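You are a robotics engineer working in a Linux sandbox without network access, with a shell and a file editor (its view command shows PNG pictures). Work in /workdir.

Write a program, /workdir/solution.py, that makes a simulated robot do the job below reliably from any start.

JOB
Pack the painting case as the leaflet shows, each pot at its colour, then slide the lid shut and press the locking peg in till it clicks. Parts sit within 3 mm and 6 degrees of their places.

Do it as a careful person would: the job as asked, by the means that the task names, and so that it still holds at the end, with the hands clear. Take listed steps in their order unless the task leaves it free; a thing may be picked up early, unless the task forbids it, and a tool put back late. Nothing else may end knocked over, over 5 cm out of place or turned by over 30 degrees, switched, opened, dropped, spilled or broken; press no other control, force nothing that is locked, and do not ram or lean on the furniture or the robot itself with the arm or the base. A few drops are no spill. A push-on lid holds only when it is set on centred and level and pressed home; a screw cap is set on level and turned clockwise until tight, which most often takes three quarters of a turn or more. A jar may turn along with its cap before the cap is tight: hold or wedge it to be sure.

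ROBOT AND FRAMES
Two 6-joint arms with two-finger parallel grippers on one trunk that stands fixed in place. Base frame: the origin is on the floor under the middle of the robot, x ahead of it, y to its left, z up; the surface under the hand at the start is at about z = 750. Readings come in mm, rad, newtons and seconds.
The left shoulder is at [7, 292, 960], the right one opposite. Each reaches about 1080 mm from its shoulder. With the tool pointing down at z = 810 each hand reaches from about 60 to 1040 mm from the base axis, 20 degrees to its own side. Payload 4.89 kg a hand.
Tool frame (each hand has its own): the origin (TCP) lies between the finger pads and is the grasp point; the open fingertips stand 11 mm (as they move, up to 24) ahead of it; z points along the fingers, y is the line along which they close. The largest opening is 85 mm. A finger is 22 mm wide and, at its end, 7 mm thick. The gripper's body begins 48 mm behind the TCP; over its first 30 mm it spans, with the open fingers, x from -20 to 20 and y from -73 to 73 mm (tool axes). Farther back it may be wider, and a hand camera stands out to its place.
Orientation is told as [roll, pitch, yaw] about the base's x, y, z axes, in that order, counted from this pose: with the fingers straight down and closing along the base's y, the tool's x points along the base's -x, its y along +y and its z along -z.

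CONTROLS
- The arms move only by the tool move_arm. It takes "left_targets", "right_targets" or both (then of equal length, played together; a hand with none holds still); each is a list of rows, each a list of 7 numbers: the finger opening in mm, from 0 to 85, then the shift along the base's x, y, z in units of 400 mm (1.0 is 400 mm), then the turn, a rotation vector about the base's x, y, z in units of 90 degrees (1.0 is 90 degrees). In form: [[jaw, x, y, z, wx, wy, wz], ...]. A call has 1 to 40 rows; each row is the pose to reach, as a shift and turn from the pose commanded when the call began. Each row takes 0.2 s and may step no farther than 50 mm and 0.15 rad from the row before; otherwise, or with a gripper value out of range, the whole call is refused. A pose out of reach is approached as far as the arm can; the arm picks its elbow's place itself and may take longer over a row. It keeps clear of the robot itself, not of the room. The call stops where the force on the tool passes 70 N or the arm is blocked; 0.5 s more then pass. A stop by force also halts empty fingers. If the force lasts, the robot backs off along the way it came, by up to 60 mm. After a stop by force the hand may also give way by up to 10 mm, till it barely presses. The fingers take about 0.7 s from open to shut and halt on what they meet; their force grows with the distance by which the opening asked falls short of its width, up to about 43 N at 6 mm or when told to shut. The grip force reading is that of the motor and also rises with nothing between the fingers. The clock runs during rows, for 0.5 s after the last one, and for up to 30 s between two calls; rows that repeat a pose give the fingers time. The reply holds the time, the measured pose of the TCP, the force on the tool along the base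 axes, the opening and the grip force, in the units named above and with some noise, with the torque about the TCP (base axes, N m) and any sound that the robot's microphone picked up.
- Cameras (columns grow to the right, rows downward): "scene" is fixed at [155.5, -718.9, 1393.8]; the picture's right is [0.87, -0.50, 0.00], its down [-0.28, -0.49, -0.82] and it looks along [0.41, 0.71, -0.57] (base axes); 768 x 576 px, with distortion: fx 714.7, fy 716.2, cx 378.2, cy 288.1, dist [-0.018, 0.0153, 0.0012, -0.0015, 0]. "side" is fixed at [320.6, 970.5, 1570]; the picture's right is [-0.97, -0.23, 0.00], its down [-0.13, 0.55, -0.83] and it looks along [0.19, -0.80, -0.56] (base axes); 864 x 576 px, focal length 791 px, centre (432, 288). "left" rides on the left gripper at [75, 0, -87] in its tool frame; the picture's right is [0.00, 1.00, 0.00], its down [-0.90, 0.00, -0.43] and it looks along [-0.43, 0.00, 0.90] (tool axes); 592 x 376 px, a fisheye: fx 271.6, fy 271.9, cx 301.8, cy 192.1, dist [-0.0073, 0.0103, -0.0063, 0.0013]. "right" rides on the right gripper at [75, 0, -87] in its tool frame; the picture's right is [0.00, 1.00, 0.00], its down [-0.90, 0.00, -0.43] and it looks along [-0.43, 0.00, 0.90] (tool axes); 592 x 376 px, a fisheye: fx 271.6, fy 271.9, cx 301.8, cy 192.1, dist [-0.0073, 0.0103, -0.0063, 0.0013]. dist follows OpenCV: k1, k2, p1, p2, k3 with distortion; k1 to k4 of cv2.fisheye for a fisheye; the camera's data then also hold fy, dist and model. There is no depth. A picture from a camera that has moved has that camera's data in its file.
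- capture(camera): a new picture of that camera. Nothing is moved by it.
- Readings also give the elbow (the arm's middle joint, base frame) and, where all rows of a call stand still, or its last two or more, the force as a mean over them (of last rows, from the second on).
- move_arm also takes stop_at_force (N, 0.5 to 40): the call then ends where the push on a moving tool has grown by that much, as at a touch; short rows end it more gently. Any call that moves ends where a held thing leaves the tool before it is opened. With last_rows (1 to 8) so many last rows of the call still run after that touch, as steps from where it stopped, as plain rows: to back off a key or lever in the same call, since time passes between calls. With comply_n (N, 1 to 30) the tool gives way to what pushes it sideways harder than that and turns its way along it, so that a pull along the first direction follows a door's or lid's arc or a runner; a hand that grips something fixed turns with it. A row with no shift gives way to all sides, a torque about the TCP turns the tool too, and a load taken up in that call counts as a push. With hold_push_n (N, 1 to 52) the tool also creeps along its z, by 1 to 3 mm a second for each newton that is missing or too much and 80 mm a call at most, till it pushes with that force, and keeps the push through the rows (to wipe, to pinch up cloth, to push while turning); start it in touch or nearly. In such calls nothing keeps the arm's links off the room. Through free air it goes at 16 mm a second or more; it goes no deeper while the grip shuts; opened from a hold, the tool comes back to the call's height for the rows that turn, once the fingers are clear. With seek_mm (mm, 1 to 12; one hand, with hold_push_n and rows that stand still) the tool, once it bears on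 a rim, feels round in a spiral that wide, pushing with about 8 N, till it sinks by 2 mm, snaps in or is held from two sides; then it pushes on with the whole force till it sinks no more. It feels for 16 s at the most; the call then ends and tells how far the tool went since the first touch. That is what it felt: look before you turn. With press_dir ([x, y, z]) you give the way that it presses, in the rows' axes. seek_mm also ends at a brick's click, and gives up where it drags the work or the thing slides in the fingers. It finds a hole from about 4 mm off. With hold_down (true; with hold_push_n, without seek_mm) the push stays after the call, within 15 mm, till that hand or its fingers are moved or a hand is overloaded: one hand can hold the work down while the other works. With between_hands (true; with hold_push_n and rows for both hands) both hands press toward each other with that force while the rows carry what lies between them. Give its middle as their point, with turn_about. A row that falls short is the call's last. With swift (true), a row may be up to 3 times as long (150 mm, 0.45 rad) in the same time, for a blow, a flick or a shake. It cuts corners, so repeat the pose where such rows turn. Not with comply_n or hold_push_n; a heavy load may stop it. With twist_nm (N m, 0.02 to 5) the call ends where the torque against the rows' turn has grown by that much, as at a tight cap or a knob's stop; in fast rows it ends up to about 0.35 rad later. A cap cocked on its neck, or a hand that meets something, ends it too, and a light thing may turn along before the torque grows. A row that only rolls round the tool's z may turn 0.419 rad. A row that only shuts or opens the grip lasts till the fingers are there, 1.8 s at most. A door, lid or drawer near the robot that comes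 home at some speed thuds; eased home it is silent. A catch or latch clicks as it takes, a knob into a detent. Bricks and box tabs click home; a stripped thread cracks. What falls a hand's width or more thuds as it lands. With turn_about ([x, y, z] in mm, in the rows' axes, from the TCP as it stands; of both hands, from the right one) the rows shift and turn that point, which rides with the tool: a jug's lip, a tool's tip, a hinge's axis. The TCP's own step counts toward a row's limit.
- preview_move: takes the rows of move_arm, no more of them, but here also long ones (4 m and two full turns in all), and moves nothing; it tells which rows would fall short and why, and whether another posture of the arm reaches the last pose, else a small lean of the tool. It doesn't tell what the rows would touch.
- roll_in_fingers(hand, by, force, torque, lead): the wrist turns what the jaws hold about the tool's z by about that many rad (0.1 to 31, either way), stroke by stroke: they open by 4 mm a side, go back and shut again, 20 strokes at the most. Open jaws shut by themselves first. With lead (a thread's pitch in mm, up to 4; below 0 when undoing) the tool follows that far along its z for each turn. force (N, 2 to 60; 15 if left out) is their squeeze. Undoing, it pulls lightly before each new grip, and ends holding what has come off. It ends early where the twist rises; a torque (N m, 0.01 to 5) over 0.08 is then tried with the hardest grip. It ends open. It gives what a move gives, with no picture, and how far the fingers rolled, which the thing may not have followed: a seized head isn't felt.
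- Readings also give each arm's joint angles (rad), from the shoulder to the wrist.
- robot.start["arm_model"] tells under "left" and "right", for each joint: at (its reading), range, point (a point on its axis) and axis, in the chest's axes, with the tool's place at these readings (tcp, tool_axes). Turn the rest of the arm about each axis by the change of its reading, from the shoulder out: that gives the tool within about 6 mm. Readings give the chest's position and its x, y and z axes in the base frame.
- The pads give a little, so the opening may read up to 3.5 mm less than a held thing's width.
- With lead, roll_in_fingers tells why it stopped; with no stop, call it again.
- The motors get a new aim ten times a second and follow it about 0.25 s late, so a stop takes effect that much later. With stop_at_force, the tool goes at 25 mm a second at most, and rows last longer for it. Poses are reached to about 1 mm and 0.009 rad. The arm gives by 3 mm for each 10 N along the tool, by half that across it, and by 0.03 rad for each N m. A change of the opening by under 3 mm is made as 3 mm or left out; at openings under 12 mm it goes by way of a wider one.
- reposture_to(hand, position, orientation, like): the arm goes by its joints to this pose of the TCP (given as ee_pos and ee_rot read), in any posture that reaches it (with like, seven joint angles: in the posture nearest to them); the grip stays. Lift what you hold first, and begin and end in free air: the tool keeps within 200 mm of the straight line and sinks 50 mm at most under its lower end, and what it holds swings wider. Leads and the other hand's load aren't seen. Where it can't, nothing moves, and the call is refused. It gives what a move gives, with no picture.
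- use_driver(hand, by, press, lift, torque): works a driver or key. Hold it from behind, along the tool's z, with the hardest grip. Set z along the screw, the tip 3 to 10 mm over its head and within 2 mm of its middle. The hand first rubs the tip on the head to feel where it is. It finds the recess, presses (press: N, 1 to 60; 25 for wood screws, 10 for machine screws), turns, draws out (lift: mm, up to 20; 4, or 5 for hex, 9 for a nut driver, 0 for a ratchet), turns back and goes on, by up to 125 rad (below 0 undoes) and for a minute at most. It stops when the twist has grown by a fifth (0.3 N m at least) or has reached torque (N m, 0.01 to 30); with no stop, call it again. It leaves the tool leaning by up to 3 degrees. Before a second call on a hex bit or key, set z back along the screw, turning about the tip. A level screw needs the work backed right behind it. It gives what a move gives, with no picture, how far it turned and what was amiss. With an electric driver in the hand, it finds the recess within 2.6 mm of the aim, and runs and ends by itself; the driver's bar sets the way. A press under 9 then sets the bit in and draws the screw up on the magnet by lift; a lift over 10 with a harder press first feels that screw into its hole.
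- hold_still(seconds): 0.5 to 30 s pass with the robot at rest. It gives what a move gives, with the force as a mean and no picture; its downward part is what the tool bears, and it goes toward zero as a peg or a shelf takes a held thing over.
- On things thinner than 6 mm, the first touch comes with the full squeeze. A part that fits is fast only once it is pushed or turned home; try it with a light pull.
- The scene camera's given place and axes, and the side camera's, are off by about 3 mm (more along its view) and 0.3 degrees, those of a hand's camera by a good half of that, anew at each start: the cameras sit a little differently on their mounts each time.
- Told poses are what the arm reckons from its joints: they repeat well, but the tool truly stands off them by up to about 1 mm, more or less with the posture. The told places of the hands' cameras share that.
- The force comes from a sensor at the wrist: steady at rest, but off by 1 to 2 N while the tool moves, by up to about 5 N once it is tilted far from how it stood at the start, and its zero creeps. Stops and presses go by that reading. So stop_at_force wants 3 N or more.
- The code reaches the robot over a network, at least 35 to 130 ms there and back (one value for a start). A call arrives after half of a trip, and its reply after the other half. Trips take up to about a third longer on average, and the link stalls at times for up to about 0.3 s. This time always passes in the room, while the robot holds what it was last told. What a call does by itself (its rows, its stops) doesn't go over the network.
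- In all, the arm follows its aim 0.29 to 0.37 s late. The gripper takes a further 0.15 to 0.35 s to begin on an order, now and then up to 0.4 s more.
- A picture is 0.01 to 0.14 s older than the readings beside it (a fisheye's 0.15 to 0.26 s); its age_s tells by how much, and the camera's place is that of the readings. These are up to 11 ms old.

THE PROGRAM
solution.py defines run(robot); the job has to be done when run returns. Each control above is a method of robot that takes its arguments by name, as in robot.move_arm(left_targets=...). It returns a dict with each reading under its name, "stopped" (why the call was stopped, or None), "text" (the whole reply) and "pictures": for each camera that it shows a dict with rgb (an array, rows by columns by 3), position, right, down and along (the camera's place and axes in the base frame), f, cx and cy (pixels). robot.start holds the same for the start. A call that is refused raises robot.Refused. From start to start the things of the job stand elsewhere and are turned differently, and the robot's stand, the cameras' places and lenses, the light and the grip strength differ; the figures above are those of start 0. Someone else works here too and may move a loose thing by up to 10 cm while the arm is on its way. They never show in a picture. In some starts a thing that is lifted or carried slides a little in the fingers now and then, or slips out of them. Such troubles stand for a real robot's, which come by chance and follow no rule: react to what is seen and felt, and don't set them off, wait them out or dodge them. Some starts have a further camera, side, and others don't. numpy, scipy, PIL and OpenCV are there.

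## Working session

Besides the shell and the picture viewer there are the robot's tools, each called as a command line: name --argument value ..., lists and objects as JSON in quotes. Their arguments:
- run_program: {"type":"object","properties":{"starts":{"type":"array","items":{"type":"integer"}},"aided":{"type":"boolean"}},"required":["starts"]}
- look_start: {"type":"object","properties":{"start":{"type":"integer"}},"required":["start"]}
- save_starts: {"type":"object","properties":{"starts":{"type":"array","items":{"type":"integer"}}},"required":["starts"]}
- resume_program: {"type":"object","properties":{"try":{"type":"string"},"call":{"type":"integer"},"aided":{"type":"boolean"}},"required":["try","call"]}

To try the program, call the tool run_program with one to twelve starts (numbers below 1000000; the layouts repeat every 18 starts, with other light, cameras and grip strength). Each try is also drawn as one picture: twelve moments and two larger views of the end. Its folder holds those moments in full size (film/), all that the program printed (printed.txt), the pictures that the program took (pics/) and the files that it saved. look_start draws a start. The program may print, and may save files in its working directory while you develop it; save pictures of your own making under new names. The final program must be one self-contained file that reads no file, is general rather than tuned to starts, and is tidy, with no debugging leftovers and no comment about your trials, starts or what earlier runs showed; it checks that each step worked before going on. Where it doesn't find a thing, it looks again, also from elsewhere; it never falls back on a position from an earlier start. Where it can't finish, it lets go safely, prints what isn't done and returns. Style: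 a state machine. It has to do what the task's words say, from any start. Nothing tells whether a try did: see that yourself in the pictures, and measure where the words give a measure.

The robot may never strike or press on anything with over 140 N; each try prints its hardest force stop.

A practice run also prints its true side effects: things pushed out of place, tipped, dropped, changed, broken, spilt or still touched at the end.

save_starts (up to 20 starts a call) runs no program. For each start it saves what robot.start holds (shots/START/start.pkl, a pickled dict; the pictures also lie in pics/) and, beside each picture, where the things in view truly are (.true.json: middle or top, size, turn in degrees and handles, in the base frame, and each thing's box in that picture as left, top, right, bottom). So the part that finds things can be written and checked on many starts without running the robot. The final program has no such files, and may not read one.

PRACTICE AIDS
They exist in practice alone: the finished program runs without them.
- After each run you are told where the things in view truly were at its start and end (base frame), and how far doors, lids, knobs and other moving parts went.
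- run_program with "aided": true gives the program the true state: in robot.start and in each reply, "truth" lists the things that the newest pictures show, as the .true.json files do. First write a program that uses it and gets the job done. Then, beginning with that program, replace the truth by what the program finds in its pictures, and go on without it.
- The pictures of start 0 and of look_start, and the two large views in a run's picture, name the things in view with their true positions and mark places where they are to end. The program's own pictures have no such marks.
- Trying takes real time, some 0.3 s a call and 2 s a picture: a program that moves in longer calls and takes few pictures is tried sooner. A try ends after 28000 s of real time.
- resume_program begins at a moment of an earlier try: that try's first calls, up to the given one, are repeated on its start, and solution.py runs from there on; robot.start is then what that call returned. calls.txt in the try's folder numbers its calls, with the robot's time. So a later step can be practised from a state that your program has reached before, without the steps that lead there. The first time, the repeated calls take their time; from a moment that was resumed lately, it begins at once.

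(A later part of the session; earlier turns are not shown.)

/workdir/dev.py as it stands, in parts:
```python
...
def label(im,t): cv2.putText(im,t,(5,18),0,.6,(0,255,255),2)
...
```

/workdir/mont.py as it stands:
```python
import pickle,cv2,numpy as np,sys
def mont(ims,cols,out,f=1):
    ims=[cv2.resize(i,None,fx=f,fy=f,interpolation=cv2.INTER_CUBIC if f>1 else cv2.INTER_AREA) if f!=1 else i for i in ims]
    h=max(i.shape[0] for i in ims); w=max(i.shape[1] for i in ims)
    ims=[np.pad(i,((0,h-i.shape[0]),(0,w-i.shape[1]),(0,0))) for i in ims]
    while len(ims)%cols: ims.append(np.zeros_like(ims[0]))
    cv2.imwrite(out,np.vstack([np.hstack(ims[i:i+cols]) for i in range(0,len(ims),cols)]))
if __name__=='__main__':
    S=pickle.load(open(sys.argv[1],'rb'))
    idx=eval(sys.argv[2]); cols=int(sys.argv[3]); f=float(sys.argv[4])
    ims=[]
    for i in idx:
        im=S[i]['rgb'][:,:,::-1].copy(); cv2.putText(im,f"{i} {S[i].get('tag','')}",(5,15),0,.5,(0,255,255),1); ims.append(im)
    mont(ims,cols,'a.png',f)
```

View /workdir/a.png

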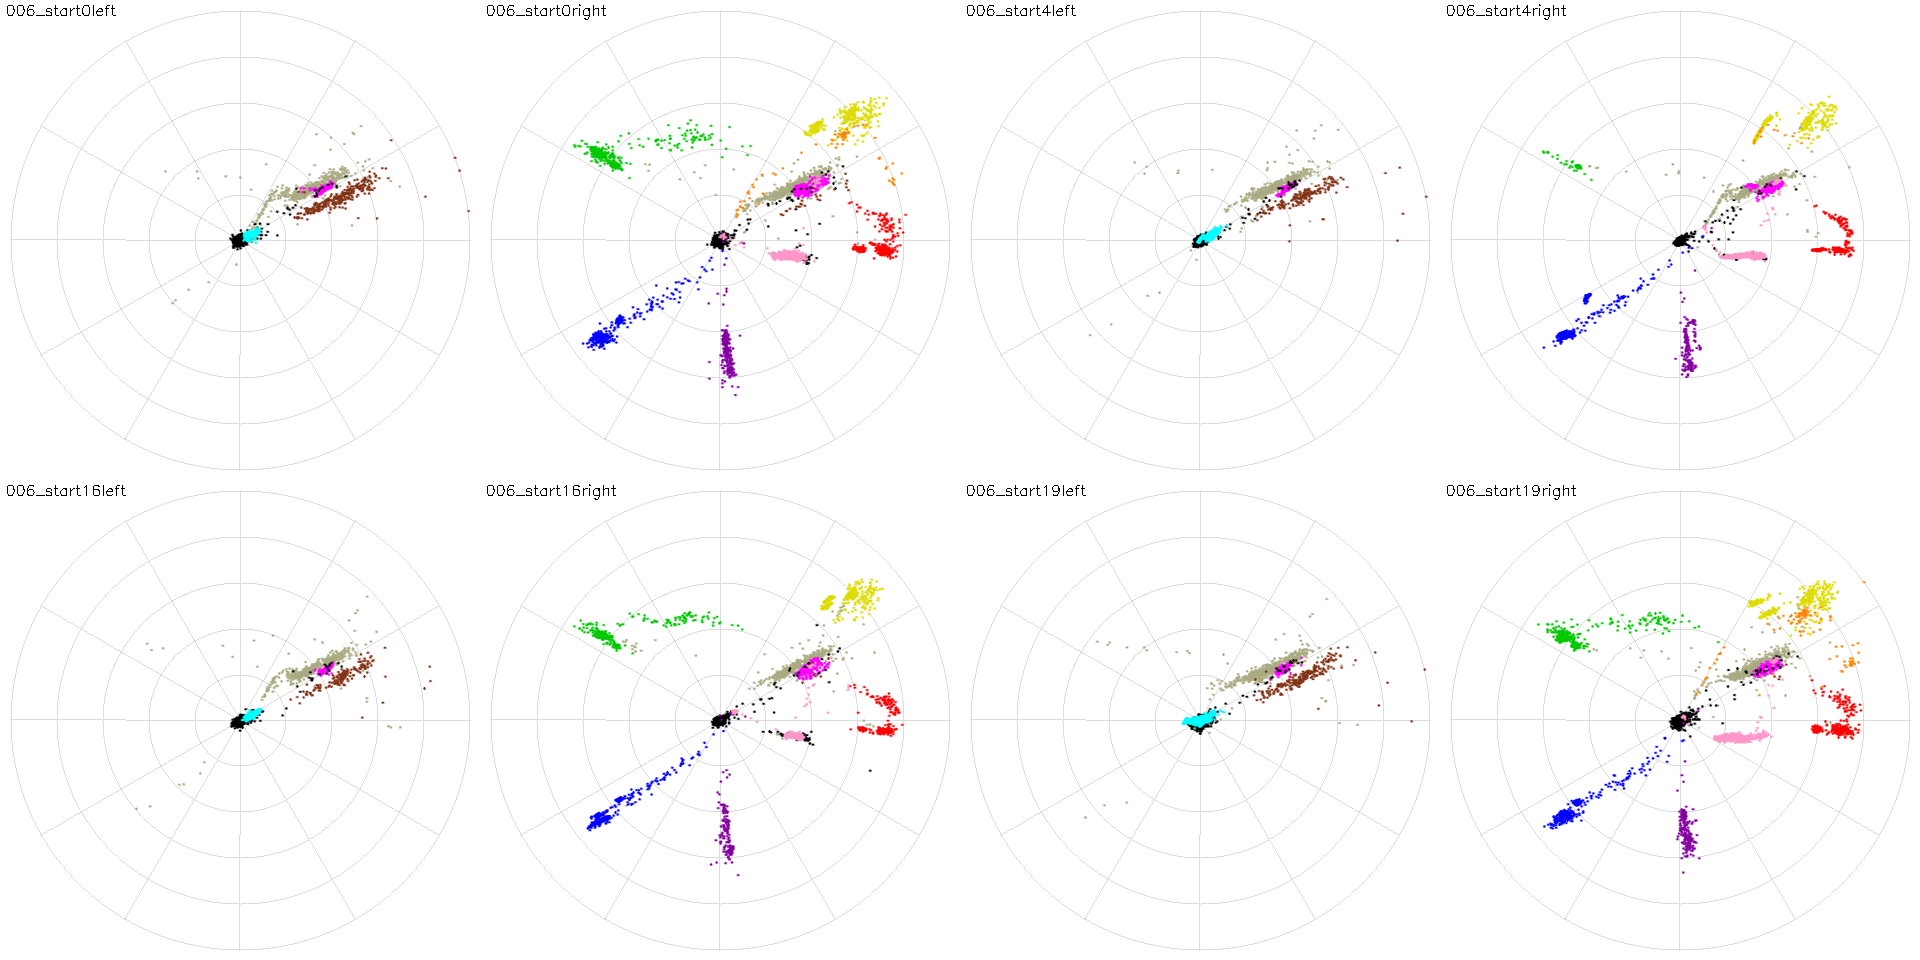

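```bash
cd /workdir && python3 - <<'EOF'
from dev import *
ims=[]
for k in range(18):
    st=pickle.load(open(f'shots/{k}/start.pkl','rb')); im=st['pictures']['left']['rgb'][:,:,::-1].copy(); label(im,str(k)); ims.append(im[:300])
    print(k,st['left_ee_pos'],st['left_ee_rot'],st['right_ee_pos'],st['right_ee_rot'],st['chest position'],list(st['pictures']))
mont(ims,4,'a.png',.8)
print(st.keys()); print(st['arm_model'])
EOF
```

```text
0 [556.0, 70.5, 1077.7] [0.0, 0.0, 0.0] [658.1, -377.6, 1051.3] [-0.002, 0.0, 0.002] [-0.1, -0.2, 959.9] ['scene', 'right', 'left', 'side']
1 [541.5, 145.1, 1055.7] [0.0, 0.0, 0.002] [690.6, -365.9, 1016.9] [-0.004, -0.002, 0.002] [-0.1, -0.0, 960.0] ['scene', 'right', 'left', 'side']
2 [557.9, 54.9, 1079.9] [0.002, 0.0, 0.0] [490.0, -436.6, 1052.8] [0.0, 0.0, 0.001] [0.1, -0.1, 960.1] ['scene', 'right', 'left', 'side']
3 [548.1, 114.4, 1024.9] [0.0, 0.0, -0.002] [618.6, -399.0, 1007.3] [0.0, 0.0, 0.0] [0.0, -0.0, 960.0] ['scene', 'right', 'left', 'side']
4 [544.0, 134.4, 1098.0] [-0.002, 0.0, 0.0] [628.8, -448.4, 1045.7] [0.0, 0.0, 0.0] [0.2, 0.1, 959.9] ['scene', 'right', 'left', 'side']
5 [531.9, 176.7, 1007.3] [0.0, 0.002, 0.0] [508.7, -235.2, 1098.6] [0.0, 0.0, 0.0] [0.1, -0.0, 960.0] ['scene', 'right', 'left', 'side']
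6 [558.6, 47.7, 1024.0] [-0.002, -0.002, 0.002] [558.2, -504.3, 1093.8] [0.0, 0.0, 0.0] [-0.0, -0.1, 960.1] ['scene', 'right', 'left', 'side']
7 [582.0, 343.1, 1085.4] [0.0, 0.0, 0.0] [519.7, -210.1, 1020.0] [0.0, 0.0, 0.0] [-0.0, 0.1, 960.0] ['scene', 'right', 'left', 'side']
8 [594.3, 189.7, 1093.8] [0.0, 0.0, 0.0] [563.2, -245.0, 1083.5] [0.0, 0.002, 0.0] [0.1, 0.1, 960.0] ['scene', 'right', 'left', 'side']
9 [703.2, 286.9, 1033.0] [0.0, 0.0, 0.0] [563.7, -362.2, 1113.4] [0.0, 0.0, 0.0] [-0.0, 0.0, 960.0] ['scene', 'right', 'left', 'side']
10 [545.2, 130.1, 1029.6] [0.0, 0.0, 0.0] [519.7, -454.4, 1093.5] [0.0, 0.0, 0.002] [-0.0, 0.0, 960.0] ['scene', 'right', 'left', 'side']
11 [548.5, 115.3, 1097.3] [0.0, -0.002, 0.002] [575.2, -366.0, 1048.2] [-0.003, -0.002, 0.002] [0.1, -0.3, 959.9] ['scene', 'right', 'left', 'side']
12 [648.0, 316.1, 1079.5] [0.0, -0.001, 0.0] [529.3, -184.2, 1085.3] [0.0, 0.0, 0.0] [-0.1, -0.0, 960.0] ['scene', 'right', 'left', 'side']
13 [560.6, 17.1, 1061.2] [0.0, 0.0, 0.0] [486.9, -393.7, 1076.9] [-0.002, 0.0, 0.002] [0.1, -0.0, 960.0] ['scene', 'right', 'left', 'side']
14 [632.5, 313.9, 1058.6] [0.0, 0.0, 0.002] [686.9, -298.5, 1012.0] [0.0, 0.0, 0.002] [-0.1, -0.1, 960.0] ['scene', 'right', 'left', 'side']
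15 [604.5, 248.8, 1094.7] [0.0, 0.0, 0.0] [645.2, -340.9, 1017.9] [0.0, 0.0, 0.0] [-0.1, 0.0, 960.0] ['scene', 'right', 'left', 'side']
16 [550.0, 107.0, 1081.1] [-0.002, -0.002, 0.0] [497.4, -412.5, 1011.0] [0.0, 0.0, 0.0] [-0.2, 0.1, 960.1] ['scene', 'right', 'left', 'side']
17 [591.5, 234.0, 1011.5] [0.0, 0.0, 0.0] [554.6, -326.0, 1038.7] [0.0, 0.0, 0.0] [-0.2, -0.1, 960.1] ['scene', 'right', 'left', 'side']
dict_keys(['stopped', 'text', 'clock', 'left_ee_pos', 'left_ee_rot', 'left_force', 'left_torque', 'left_width', 'left_finger_force', 'left_joint angles', 'left_elbow', 'right_ee_pos', 'right_ee_rot', 'right_force', 'right_torque', 'right_width', 'right_finger_force', 'right_joint angles', 'right_elbow', 'chest position', 'chest axes', 'pictures', 'arm_model'])
{'left': {'at': [0.09617, 0.17802, 0.0, 1.71618, 1.89438, 1.57027, 0.09634], 'range': [[-2.96706, 2.96706], [-1.65806, 1.95477], [0.0, 0.0], [0.03491, 2.86234], [-1.15192, 4.76475], [-2.96706, 2.96706], [-3.05433, 3.05433]], 'point': [[60.0, 420.0, 0.0], [46.8, 282.6, 0.0], [46.8, 282.6, 0.0], [134.2, 405.8, 418.3], [504.2, 370.1, 293.7], [492.0, 243.7, 293.7], [591.6, 234.1, 193.7]], 'axis': [[0.0, 0.0, -1.0], [0.096, 0.9954, 0.0], [0.0, 0.0, 0.0], [0.096, 0.9954, 0.0], [-0.096, -0.9954, 0.0], [0.9954, -0.096, 0.0002], [-0.0002, 0.0005, 1.0]], 'slides': [False, False, False, False, False, False, False], 'tcp': [591.6, 234.0, 51.7], 'tool_axes': [[-1.0, -0.0003, -0.0002], [-0.0003, 1.0, -0.0005], [0.0002, -0.0005, -1.0]]}, 'right': {'at': [-0.08151, 0.0171, 0.0, 1.82352, 1.84132, 1.57062, -0.08168], 'range': [[-2.96706, 2.96706], [-1.65806, 1.95477], [0.0, 0.0], [0.03491, 2.86234], [-1.15192, 4.76475], [-2.96706, 2.96706], [-3.05433, 3.05433]], 'point': [[60.0, -420.0, 0.0], [71.2, -282.5, 0.0], [71.2, -282.5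, 0.0], [67.9, -413.6, 424.9], [444.4, -444.4, 320.4], [454.8, -317.8, 320.4], [554.5, -326.0, 220.5]], 'axis': [[0.0, 0.0, 1.0], [0.0814, 0.9967, 0.0], [0.0, 0.0, 0.0], [0.0814, 0.9967, 0.0], [-0.0814, -0.9967, 0.0], [-0.9967, 0.0814, -0.0007], [0.0007, 0.0, -1.0]], 'slides': [False, False, False, False, False, False, False], 'tcp': [554.6, -325.9, 78.5], 'tool_axes': [[-1.0, -0.0002, -0.0007], [-0.0002, 1.0, 0.0], [0.0007, 0.0, -1.0]]}}
```

View /workdir/a.png

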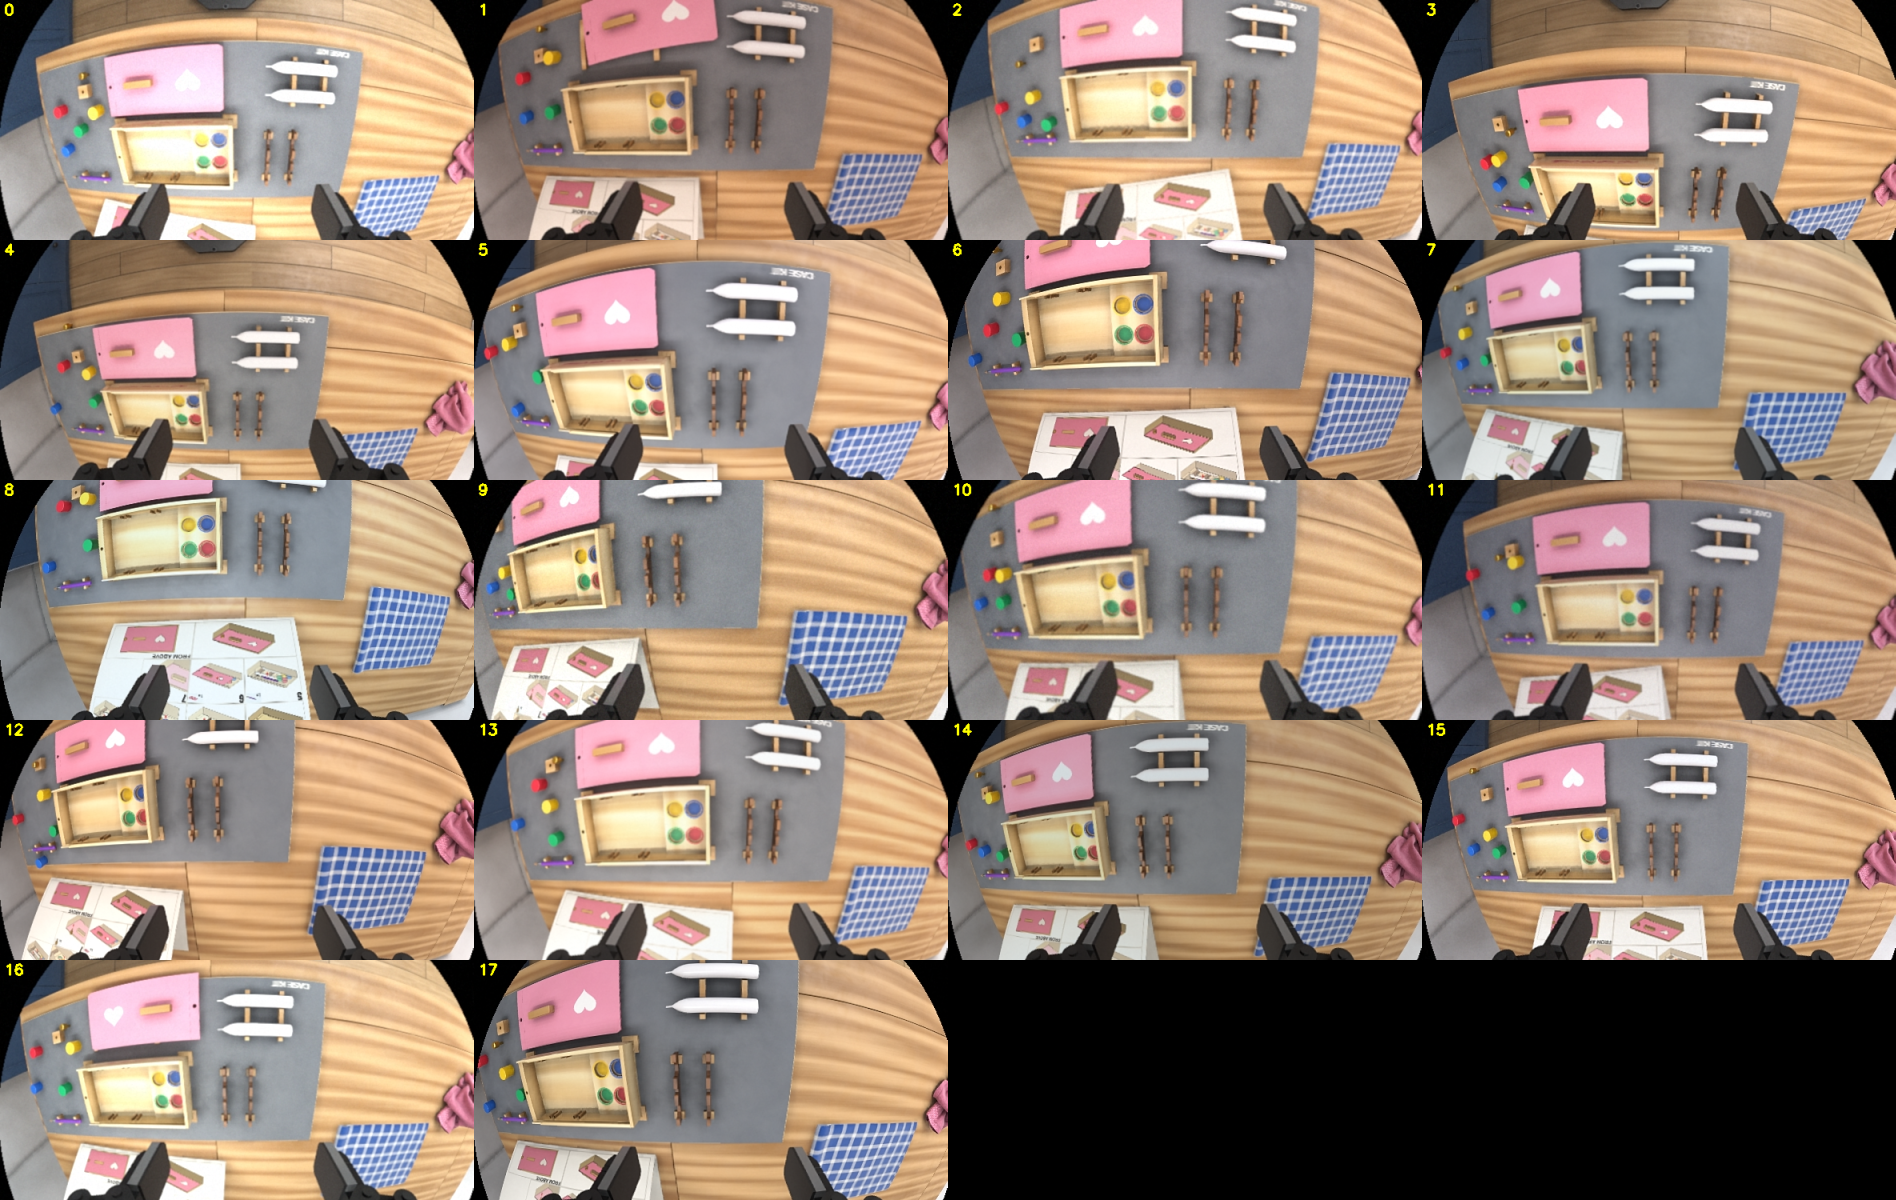

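```bash
cd /workdir && grep -h "grip\[" runs/006_start*/printed.txt | sed 's/  */ /g; s/paint //; s/notched //; s/blank //' | cut -c1-150; head -20 runs/006_start0/calls.txt | cut -c1-200; ls runs/006_start0/pics | head
```

```text
rib grip[ 0.1 -0.1 -19.5] -90.0 0 lift[ 0.2 -0.1 -19. ] -90.0 0 carry[ 0.4 0.3 -19.8] -90.0 0 over[ 0.1 -0.3 -19.8] -90.0 0 
rib grip[ -0.1 -0.2 -19. ] -90.0 0 lift[ 0.2 -0.3 -18.8] -90.0 0 carry[ 0.1 0.1 -18.9] -90.0 0 over[ 0.1 0.3 -18.9] -90.0 0 
blue pot grip[ 0.3 -0.3 -28.1] 55.0 0 lift[ 0.5 0.1 -27.3] 55.0 0 carry[ 0. -0.2 -27.6] 55.0 0 over[ 0. -0.2 -27.5] 55.0 0 
red pot grip[ -0.1 0.1 -28.2] 57.0 0 lift[ 0.1 0.1 -27.9] 57.0 0 carry[ 0.2 0.7 -27.7] 57.0 0 over[ 0. -0.1 -28.2] 57.0 0 
yellow pot grip[ 0.3 0. -28. ] -89.0 0 lift[ 0.3 0.1 -27.3] -89.0 0 carry[ 0.1 0.3 -27.8] -89.0 0 over[ -0.2 -0.3 -28. ] -89.0 0 
green pot grip[ 0.3 0.5 -28.1] 102.0 0 lift[ 0.3 0.1 -27.8] 102.0 0 carry[ 0.6 -0.2 -27.8] 102.0 0 over[ 0.1 0.1 -28. ] 102.0 0 
candle grip[ -0.5 -4.2 -17.1] 0.0 90 lift[ -0.4 -3.3 -16.9] 0.0 90 carry[ -0.2 -3.6 -17. ] 4.0 90 over[ -0.7 -3.2 -17.5] 4.0 90 
candle grip[ -0.3 -3.8 -17.6] 0.0 90 lift[ 0.3 -4. -17.6] 0.0 90 carry[ 0.3 -3.7 -18. ] 1.0 90 over[ 0.4 -3.1 -17.4] 0.0 90 
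kit brush grip[ 0.5 -0.1 -18.7] -180.0 90 lift[ 0.1 0. -19.4] -180.0 90 carry[ -0.2 0. -18.8] -180.0 90 over[ 0.7 0.3 -19.2] -180.0 90 
sliding lid grip[ 0.5 30.9 -20.3] -90.0 0 lift[ 0.5 30.7 -20.7] -90.0 0 carry[ 0. 30.2 -20. ] -90.0 0 over[ 0. 30.3 -20.6] -90.0 0 
locking peg grip[ 0. 0.1 -26.5] 177.0 0 lift[ 0.2 0.5 -26.3] 177.0 0 carry[ 0.4 -0.3 -27. ] 177.0 0 over[ -0.5 -0.2 -26.8] 177.0 0 
rib grip[ 0.4 0.3 -19.2] -90.0 0 lift[ 0.2 0.3 -19. ] -90.0 0 carry[ 0.9 0.5 -19.1] -90.0 0 over[ 0.8 1. -19.4] -90.0 0 
rib grip[ -0.3 0.6 -19.5] -90.0 0 lift[ 0.2 0.3 -19.2] -90.0 0 carry[ -0.6 0.4 -19.3] -90.0 0 over[ 0.1 0.5 -19.7] -90.0 0 
blue pot grip[ 0.1 0.5 -26.5] 89.0 0 lift[ 0.5 0.2 -27. ] 89.0 0 carry[ 0.4 0.5 -26.7] 89.0 0 over[ 0.3 0.8 -27. ] 89.0 0 
red pot grip[ -0.1 0.6 -28. ] 13.0 0 lift[ 0.1 0.4 -27.8] 13.0 0 carry[ -0.1 0.4 -27.8] 13.0 0 over[ 0. 0.4 -27.9] 13.0 0 
yellow pot grip[ 0.5 -0.1 -27.6] 26.0 0 lift[ 0.5 0.2 -28.4] 26.0 0 carry[ 0.2 0.2 -27.9] 26.0 0 over[ -0.1 0.4 -28.2] 26.0 0 
green pot grip[ 0.1 0.1 -27.8] 134.0 0 lift[ 0.3 -0.2 -27.4] 134.0 0 carry[ -0.4 0.1 -27.1] 134.0 0 over[ -0.3 0.7 -27. ] 134.0 0 
candle grip[ 0.1 -3.6 -17.5] 0.0 90 lift[ -0.3 -3.7 -16.7] 0.0 90 carry[ 0.3 -3.2 -17.1] 0.0 90 over[ 0.6 -3. -16.8] 0.0 90 
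candle grip[ -0.4 -4.3 -17.6] 1.0 90 lift[ 0.2 -3.9 -16.9] 1.0 90 carry[ 0.1 -4.2 -18. ] 1.0 90 over[ -0.1 -4.1 -18. ] -1.0 90 
kit brush grip[ 0.7 -0.2 -18.4] -178.0 90 lift[ 0. 0. -18.5] -177.0 90 carry[ 0. -0.2 -18.9] -177.0 90 over[ 0.2 0. -19. ] -177.0 90 
sliding lid grip[ -0.3 -30.5 -20.1] 90.0 0 lift[ 0.1 -30. -19.6] 90.0 0 carry[ 0.1 28.7 -30.2] -91.0 5 over[ 0.1 30.5 -28.3] -90.0 3 
locking peg grip[ 0. -0.2 -26.1] -174.0 180 lift[ 0.5 -0.2 -26.3] -174.0 180 carry[ 0.2 -0.1 -25.4] -173.0 180 over[ 0.5 -0.1 -25.8] -173.0 180 
rib grip[ -0.3 0.3 -19.4] -90.0 0 lift[ -0.3 0.4 -19.1] -90.0 0 carry[ -0.8 0.4 -19.7] -90.0 0 over[ -0.7 0.6 -19. ] -90.0 0 
rib grip[ -0.6 -0.4 -19.2] -90.0 0 lift[ -0.1 -0.3 -18.9] -90.0 0 carry[ -0.2 -0.4 -18.6] -90.0 0 over[ 0. -0.1 -19.1] -90.0 0 
blue pot grip[ -0.1 0. -28.3] -38.0 0 lift[ 0. 0.2 -27.6] -38.0 0 carry[ 0.2 0.1 -27.7] -38.0 0 over[ -0.1 0.5 -27.7] -38.0 0 
red pot grip[ -0.5 -0.2 -27.1] -175.0 0 lift[ 0. -0.3 -27. ] -175.0 0 carry[ 0.6 0. -27.6] -167.0 0 over[ 0.2 -0.1 -26.9] -167.0 0 
yellow pot grip[ -0.2 -0.1 -28.3] -107.0 0 lift[ 0.2 -0.1 -28.4] -107.0 0 carry[ -0.2 -0.2 -28.2] -107.0 0 over[ -0.4 -0.3 -27.3] -107.0 0 
green pot grip[ 0.2 0.7 -27.3] 111.0 1 lift[ 0.5 0.9 -28. ] 111.0 1 carry[ -0.2 1.2 -28.2] 111.0 1 over[ 0.3 0.9 -27.2] 111.0 1 
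candle grip[ 0.1 -2.6 -16.3] 0.0 90 lift[ -0.4 -2.7 -16.1] 0.0 90 carry[ 0. -2.8 -16.5] 1.0 90 over[ -0.7 -3. -16.8] 1.0 90 
candle grip[ -0.1 -4.4 -16.2] 0.0 90 lift[ -0.2 -4.5 -16.5] 0.0 90 carry[ -0.7 -3.8 -16.3] 0.0 90 over[ 0. -3.7 -16. ] 0.0 90 
kit brush grip[ 0.1 0.1 -18.3] 180.0 90 lift[ -0.3 0.3 -18.8] 180.0 90 carry[ -0.1 0.1 -19.2] 180.0 90 over[ -0.2 0.2 -18.7] 180.0 90 
sliding lid grip[ -3.6 31. -20.8] -84.0 0 lift[ -3.2 30.1 -20.8] -84.0 0 carry[ 0.1 30.5 -20.7] -90.0 0 over[ -0.3 31.1 -20.8] -90.0 0 
locking peg grip[ -0.3 0.3 -24.4] 56.0 1 lift[ 0.3 -0.1 -24.2] 56.0 1 carry[ 0.3 0.4 -23.9] 56.0 1 over[ 0.3 0.4 -23.8] 56.0 1 
rib grip[ -0.3 0. -19.6] -90.0 0 lift[ -0.1 -0.8 -19.5] -90.0 0 carry[ 0. -0.8 -19.9] -90.0 0 over[ -0.9 -0.5 -19.4] -90.0 0 
rib grip[ -0.4 0.2 -19.4] -90.0 0 lift[ 0.2 0. -19.3] -90.0 0 carry[ -0.6 0.3 -19.5] -90.0 0 over[ -0.4 0.1 -19.3] -90.0 0 
blue pot grip[ 0.4 0. -28.2] 148.0 0 lift[ 0.4 -0.1 -28. ] 148.0 0 carry[ -0.5 0.1 -27.9] 148.0 0 over[ -0.3 0.2 -28.2] 148.0 0 
red pot grip[ 0.2 0.2 -27.8] -164.0 0 lift[ 0.3 0.1 -27.4] -164.0 0 carry[ 0.1 -0.3 -27.3] -164.0 0 over[ 0.4 -0.1 -27.1] -164.0 0 
yellow pot grip[ 0.6 -0.3 -26.6] 15.0 0 lift[ 0.4 -0.6 -27.7] 15.0 0 carry[ 0.5 0.1 -27.7] 15.0 0 over[ 0.2 -0.1 -27.1] 15.0 0 
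green pot grip[ 0.4 0.2 -26.8] 51.0 0 lift[ -0.5 1.2 -78. ] 54.0 0 
candle grip[ -0.2 -3.6 -17.5] 0.0 90 lift[ 0.5 -3.7 -17.1] 0.0 90 carry[ 0.4 -3.5 -17.4] -1.0 90 over[ 0.4 -3.6 -17.6] -1.0 90 
candle grip[ 0.3 -3.6 -16.7] 0.0 90 lift[ 0.4 -3.6 -17. ] 0.0 90 carry[ -0.2 -3.8 -16.5] -4.0 90 over[ 0.3 -3.5 -16.4] -4.0 90 
kit brush grip[ -0.4 0. -18. ] 176.0 90 lift[ 0.3 0.1 -18.1] 176.0 90 carry[ 0.5 0.8 -18.4] 176.0 90 over[ 0.6 -0.1 -18.1] 176.0 90 
sliding lid grip[ -0.1 30.8 -20. ] -90.0 0 lift[ 0.1 30. -19.8] -90.0 0 carry[ -0.1 30.8 -20.5] -90.0 0 over[ -0.1 30.7 -19.5] -90.0 0 
MISSED locking peg grip[ -0.1 -4.9 -44.3] -3.0 90 
1 1.5 s move_arm
2 2.8 s move_arm
3 5.0 s move_arm
4 5.1 s capture
5 8.6 s move_arm
6 8.6 s capture
7 14.3 s move_arm
8 14.4 s capture
9 17.8 s move_arm
10 17.9 s capture
11 19.4 s move_arm
12 20.7 s move_arm
13 22.2 s move_arm
14 24.2 s move_arm
15 27.1 s move_arm
16 28.4 s move_arm
17 28.4 s capture
18 32.8 s move_arm
19 34.0 s move_arm
20 35.3 s move_arm
000_left.json
000_left.png
000_right.json
000_right.png
000_scene.json
000_scene.png
000_side.json
000_side.png
005_left.json
005_left.png
```

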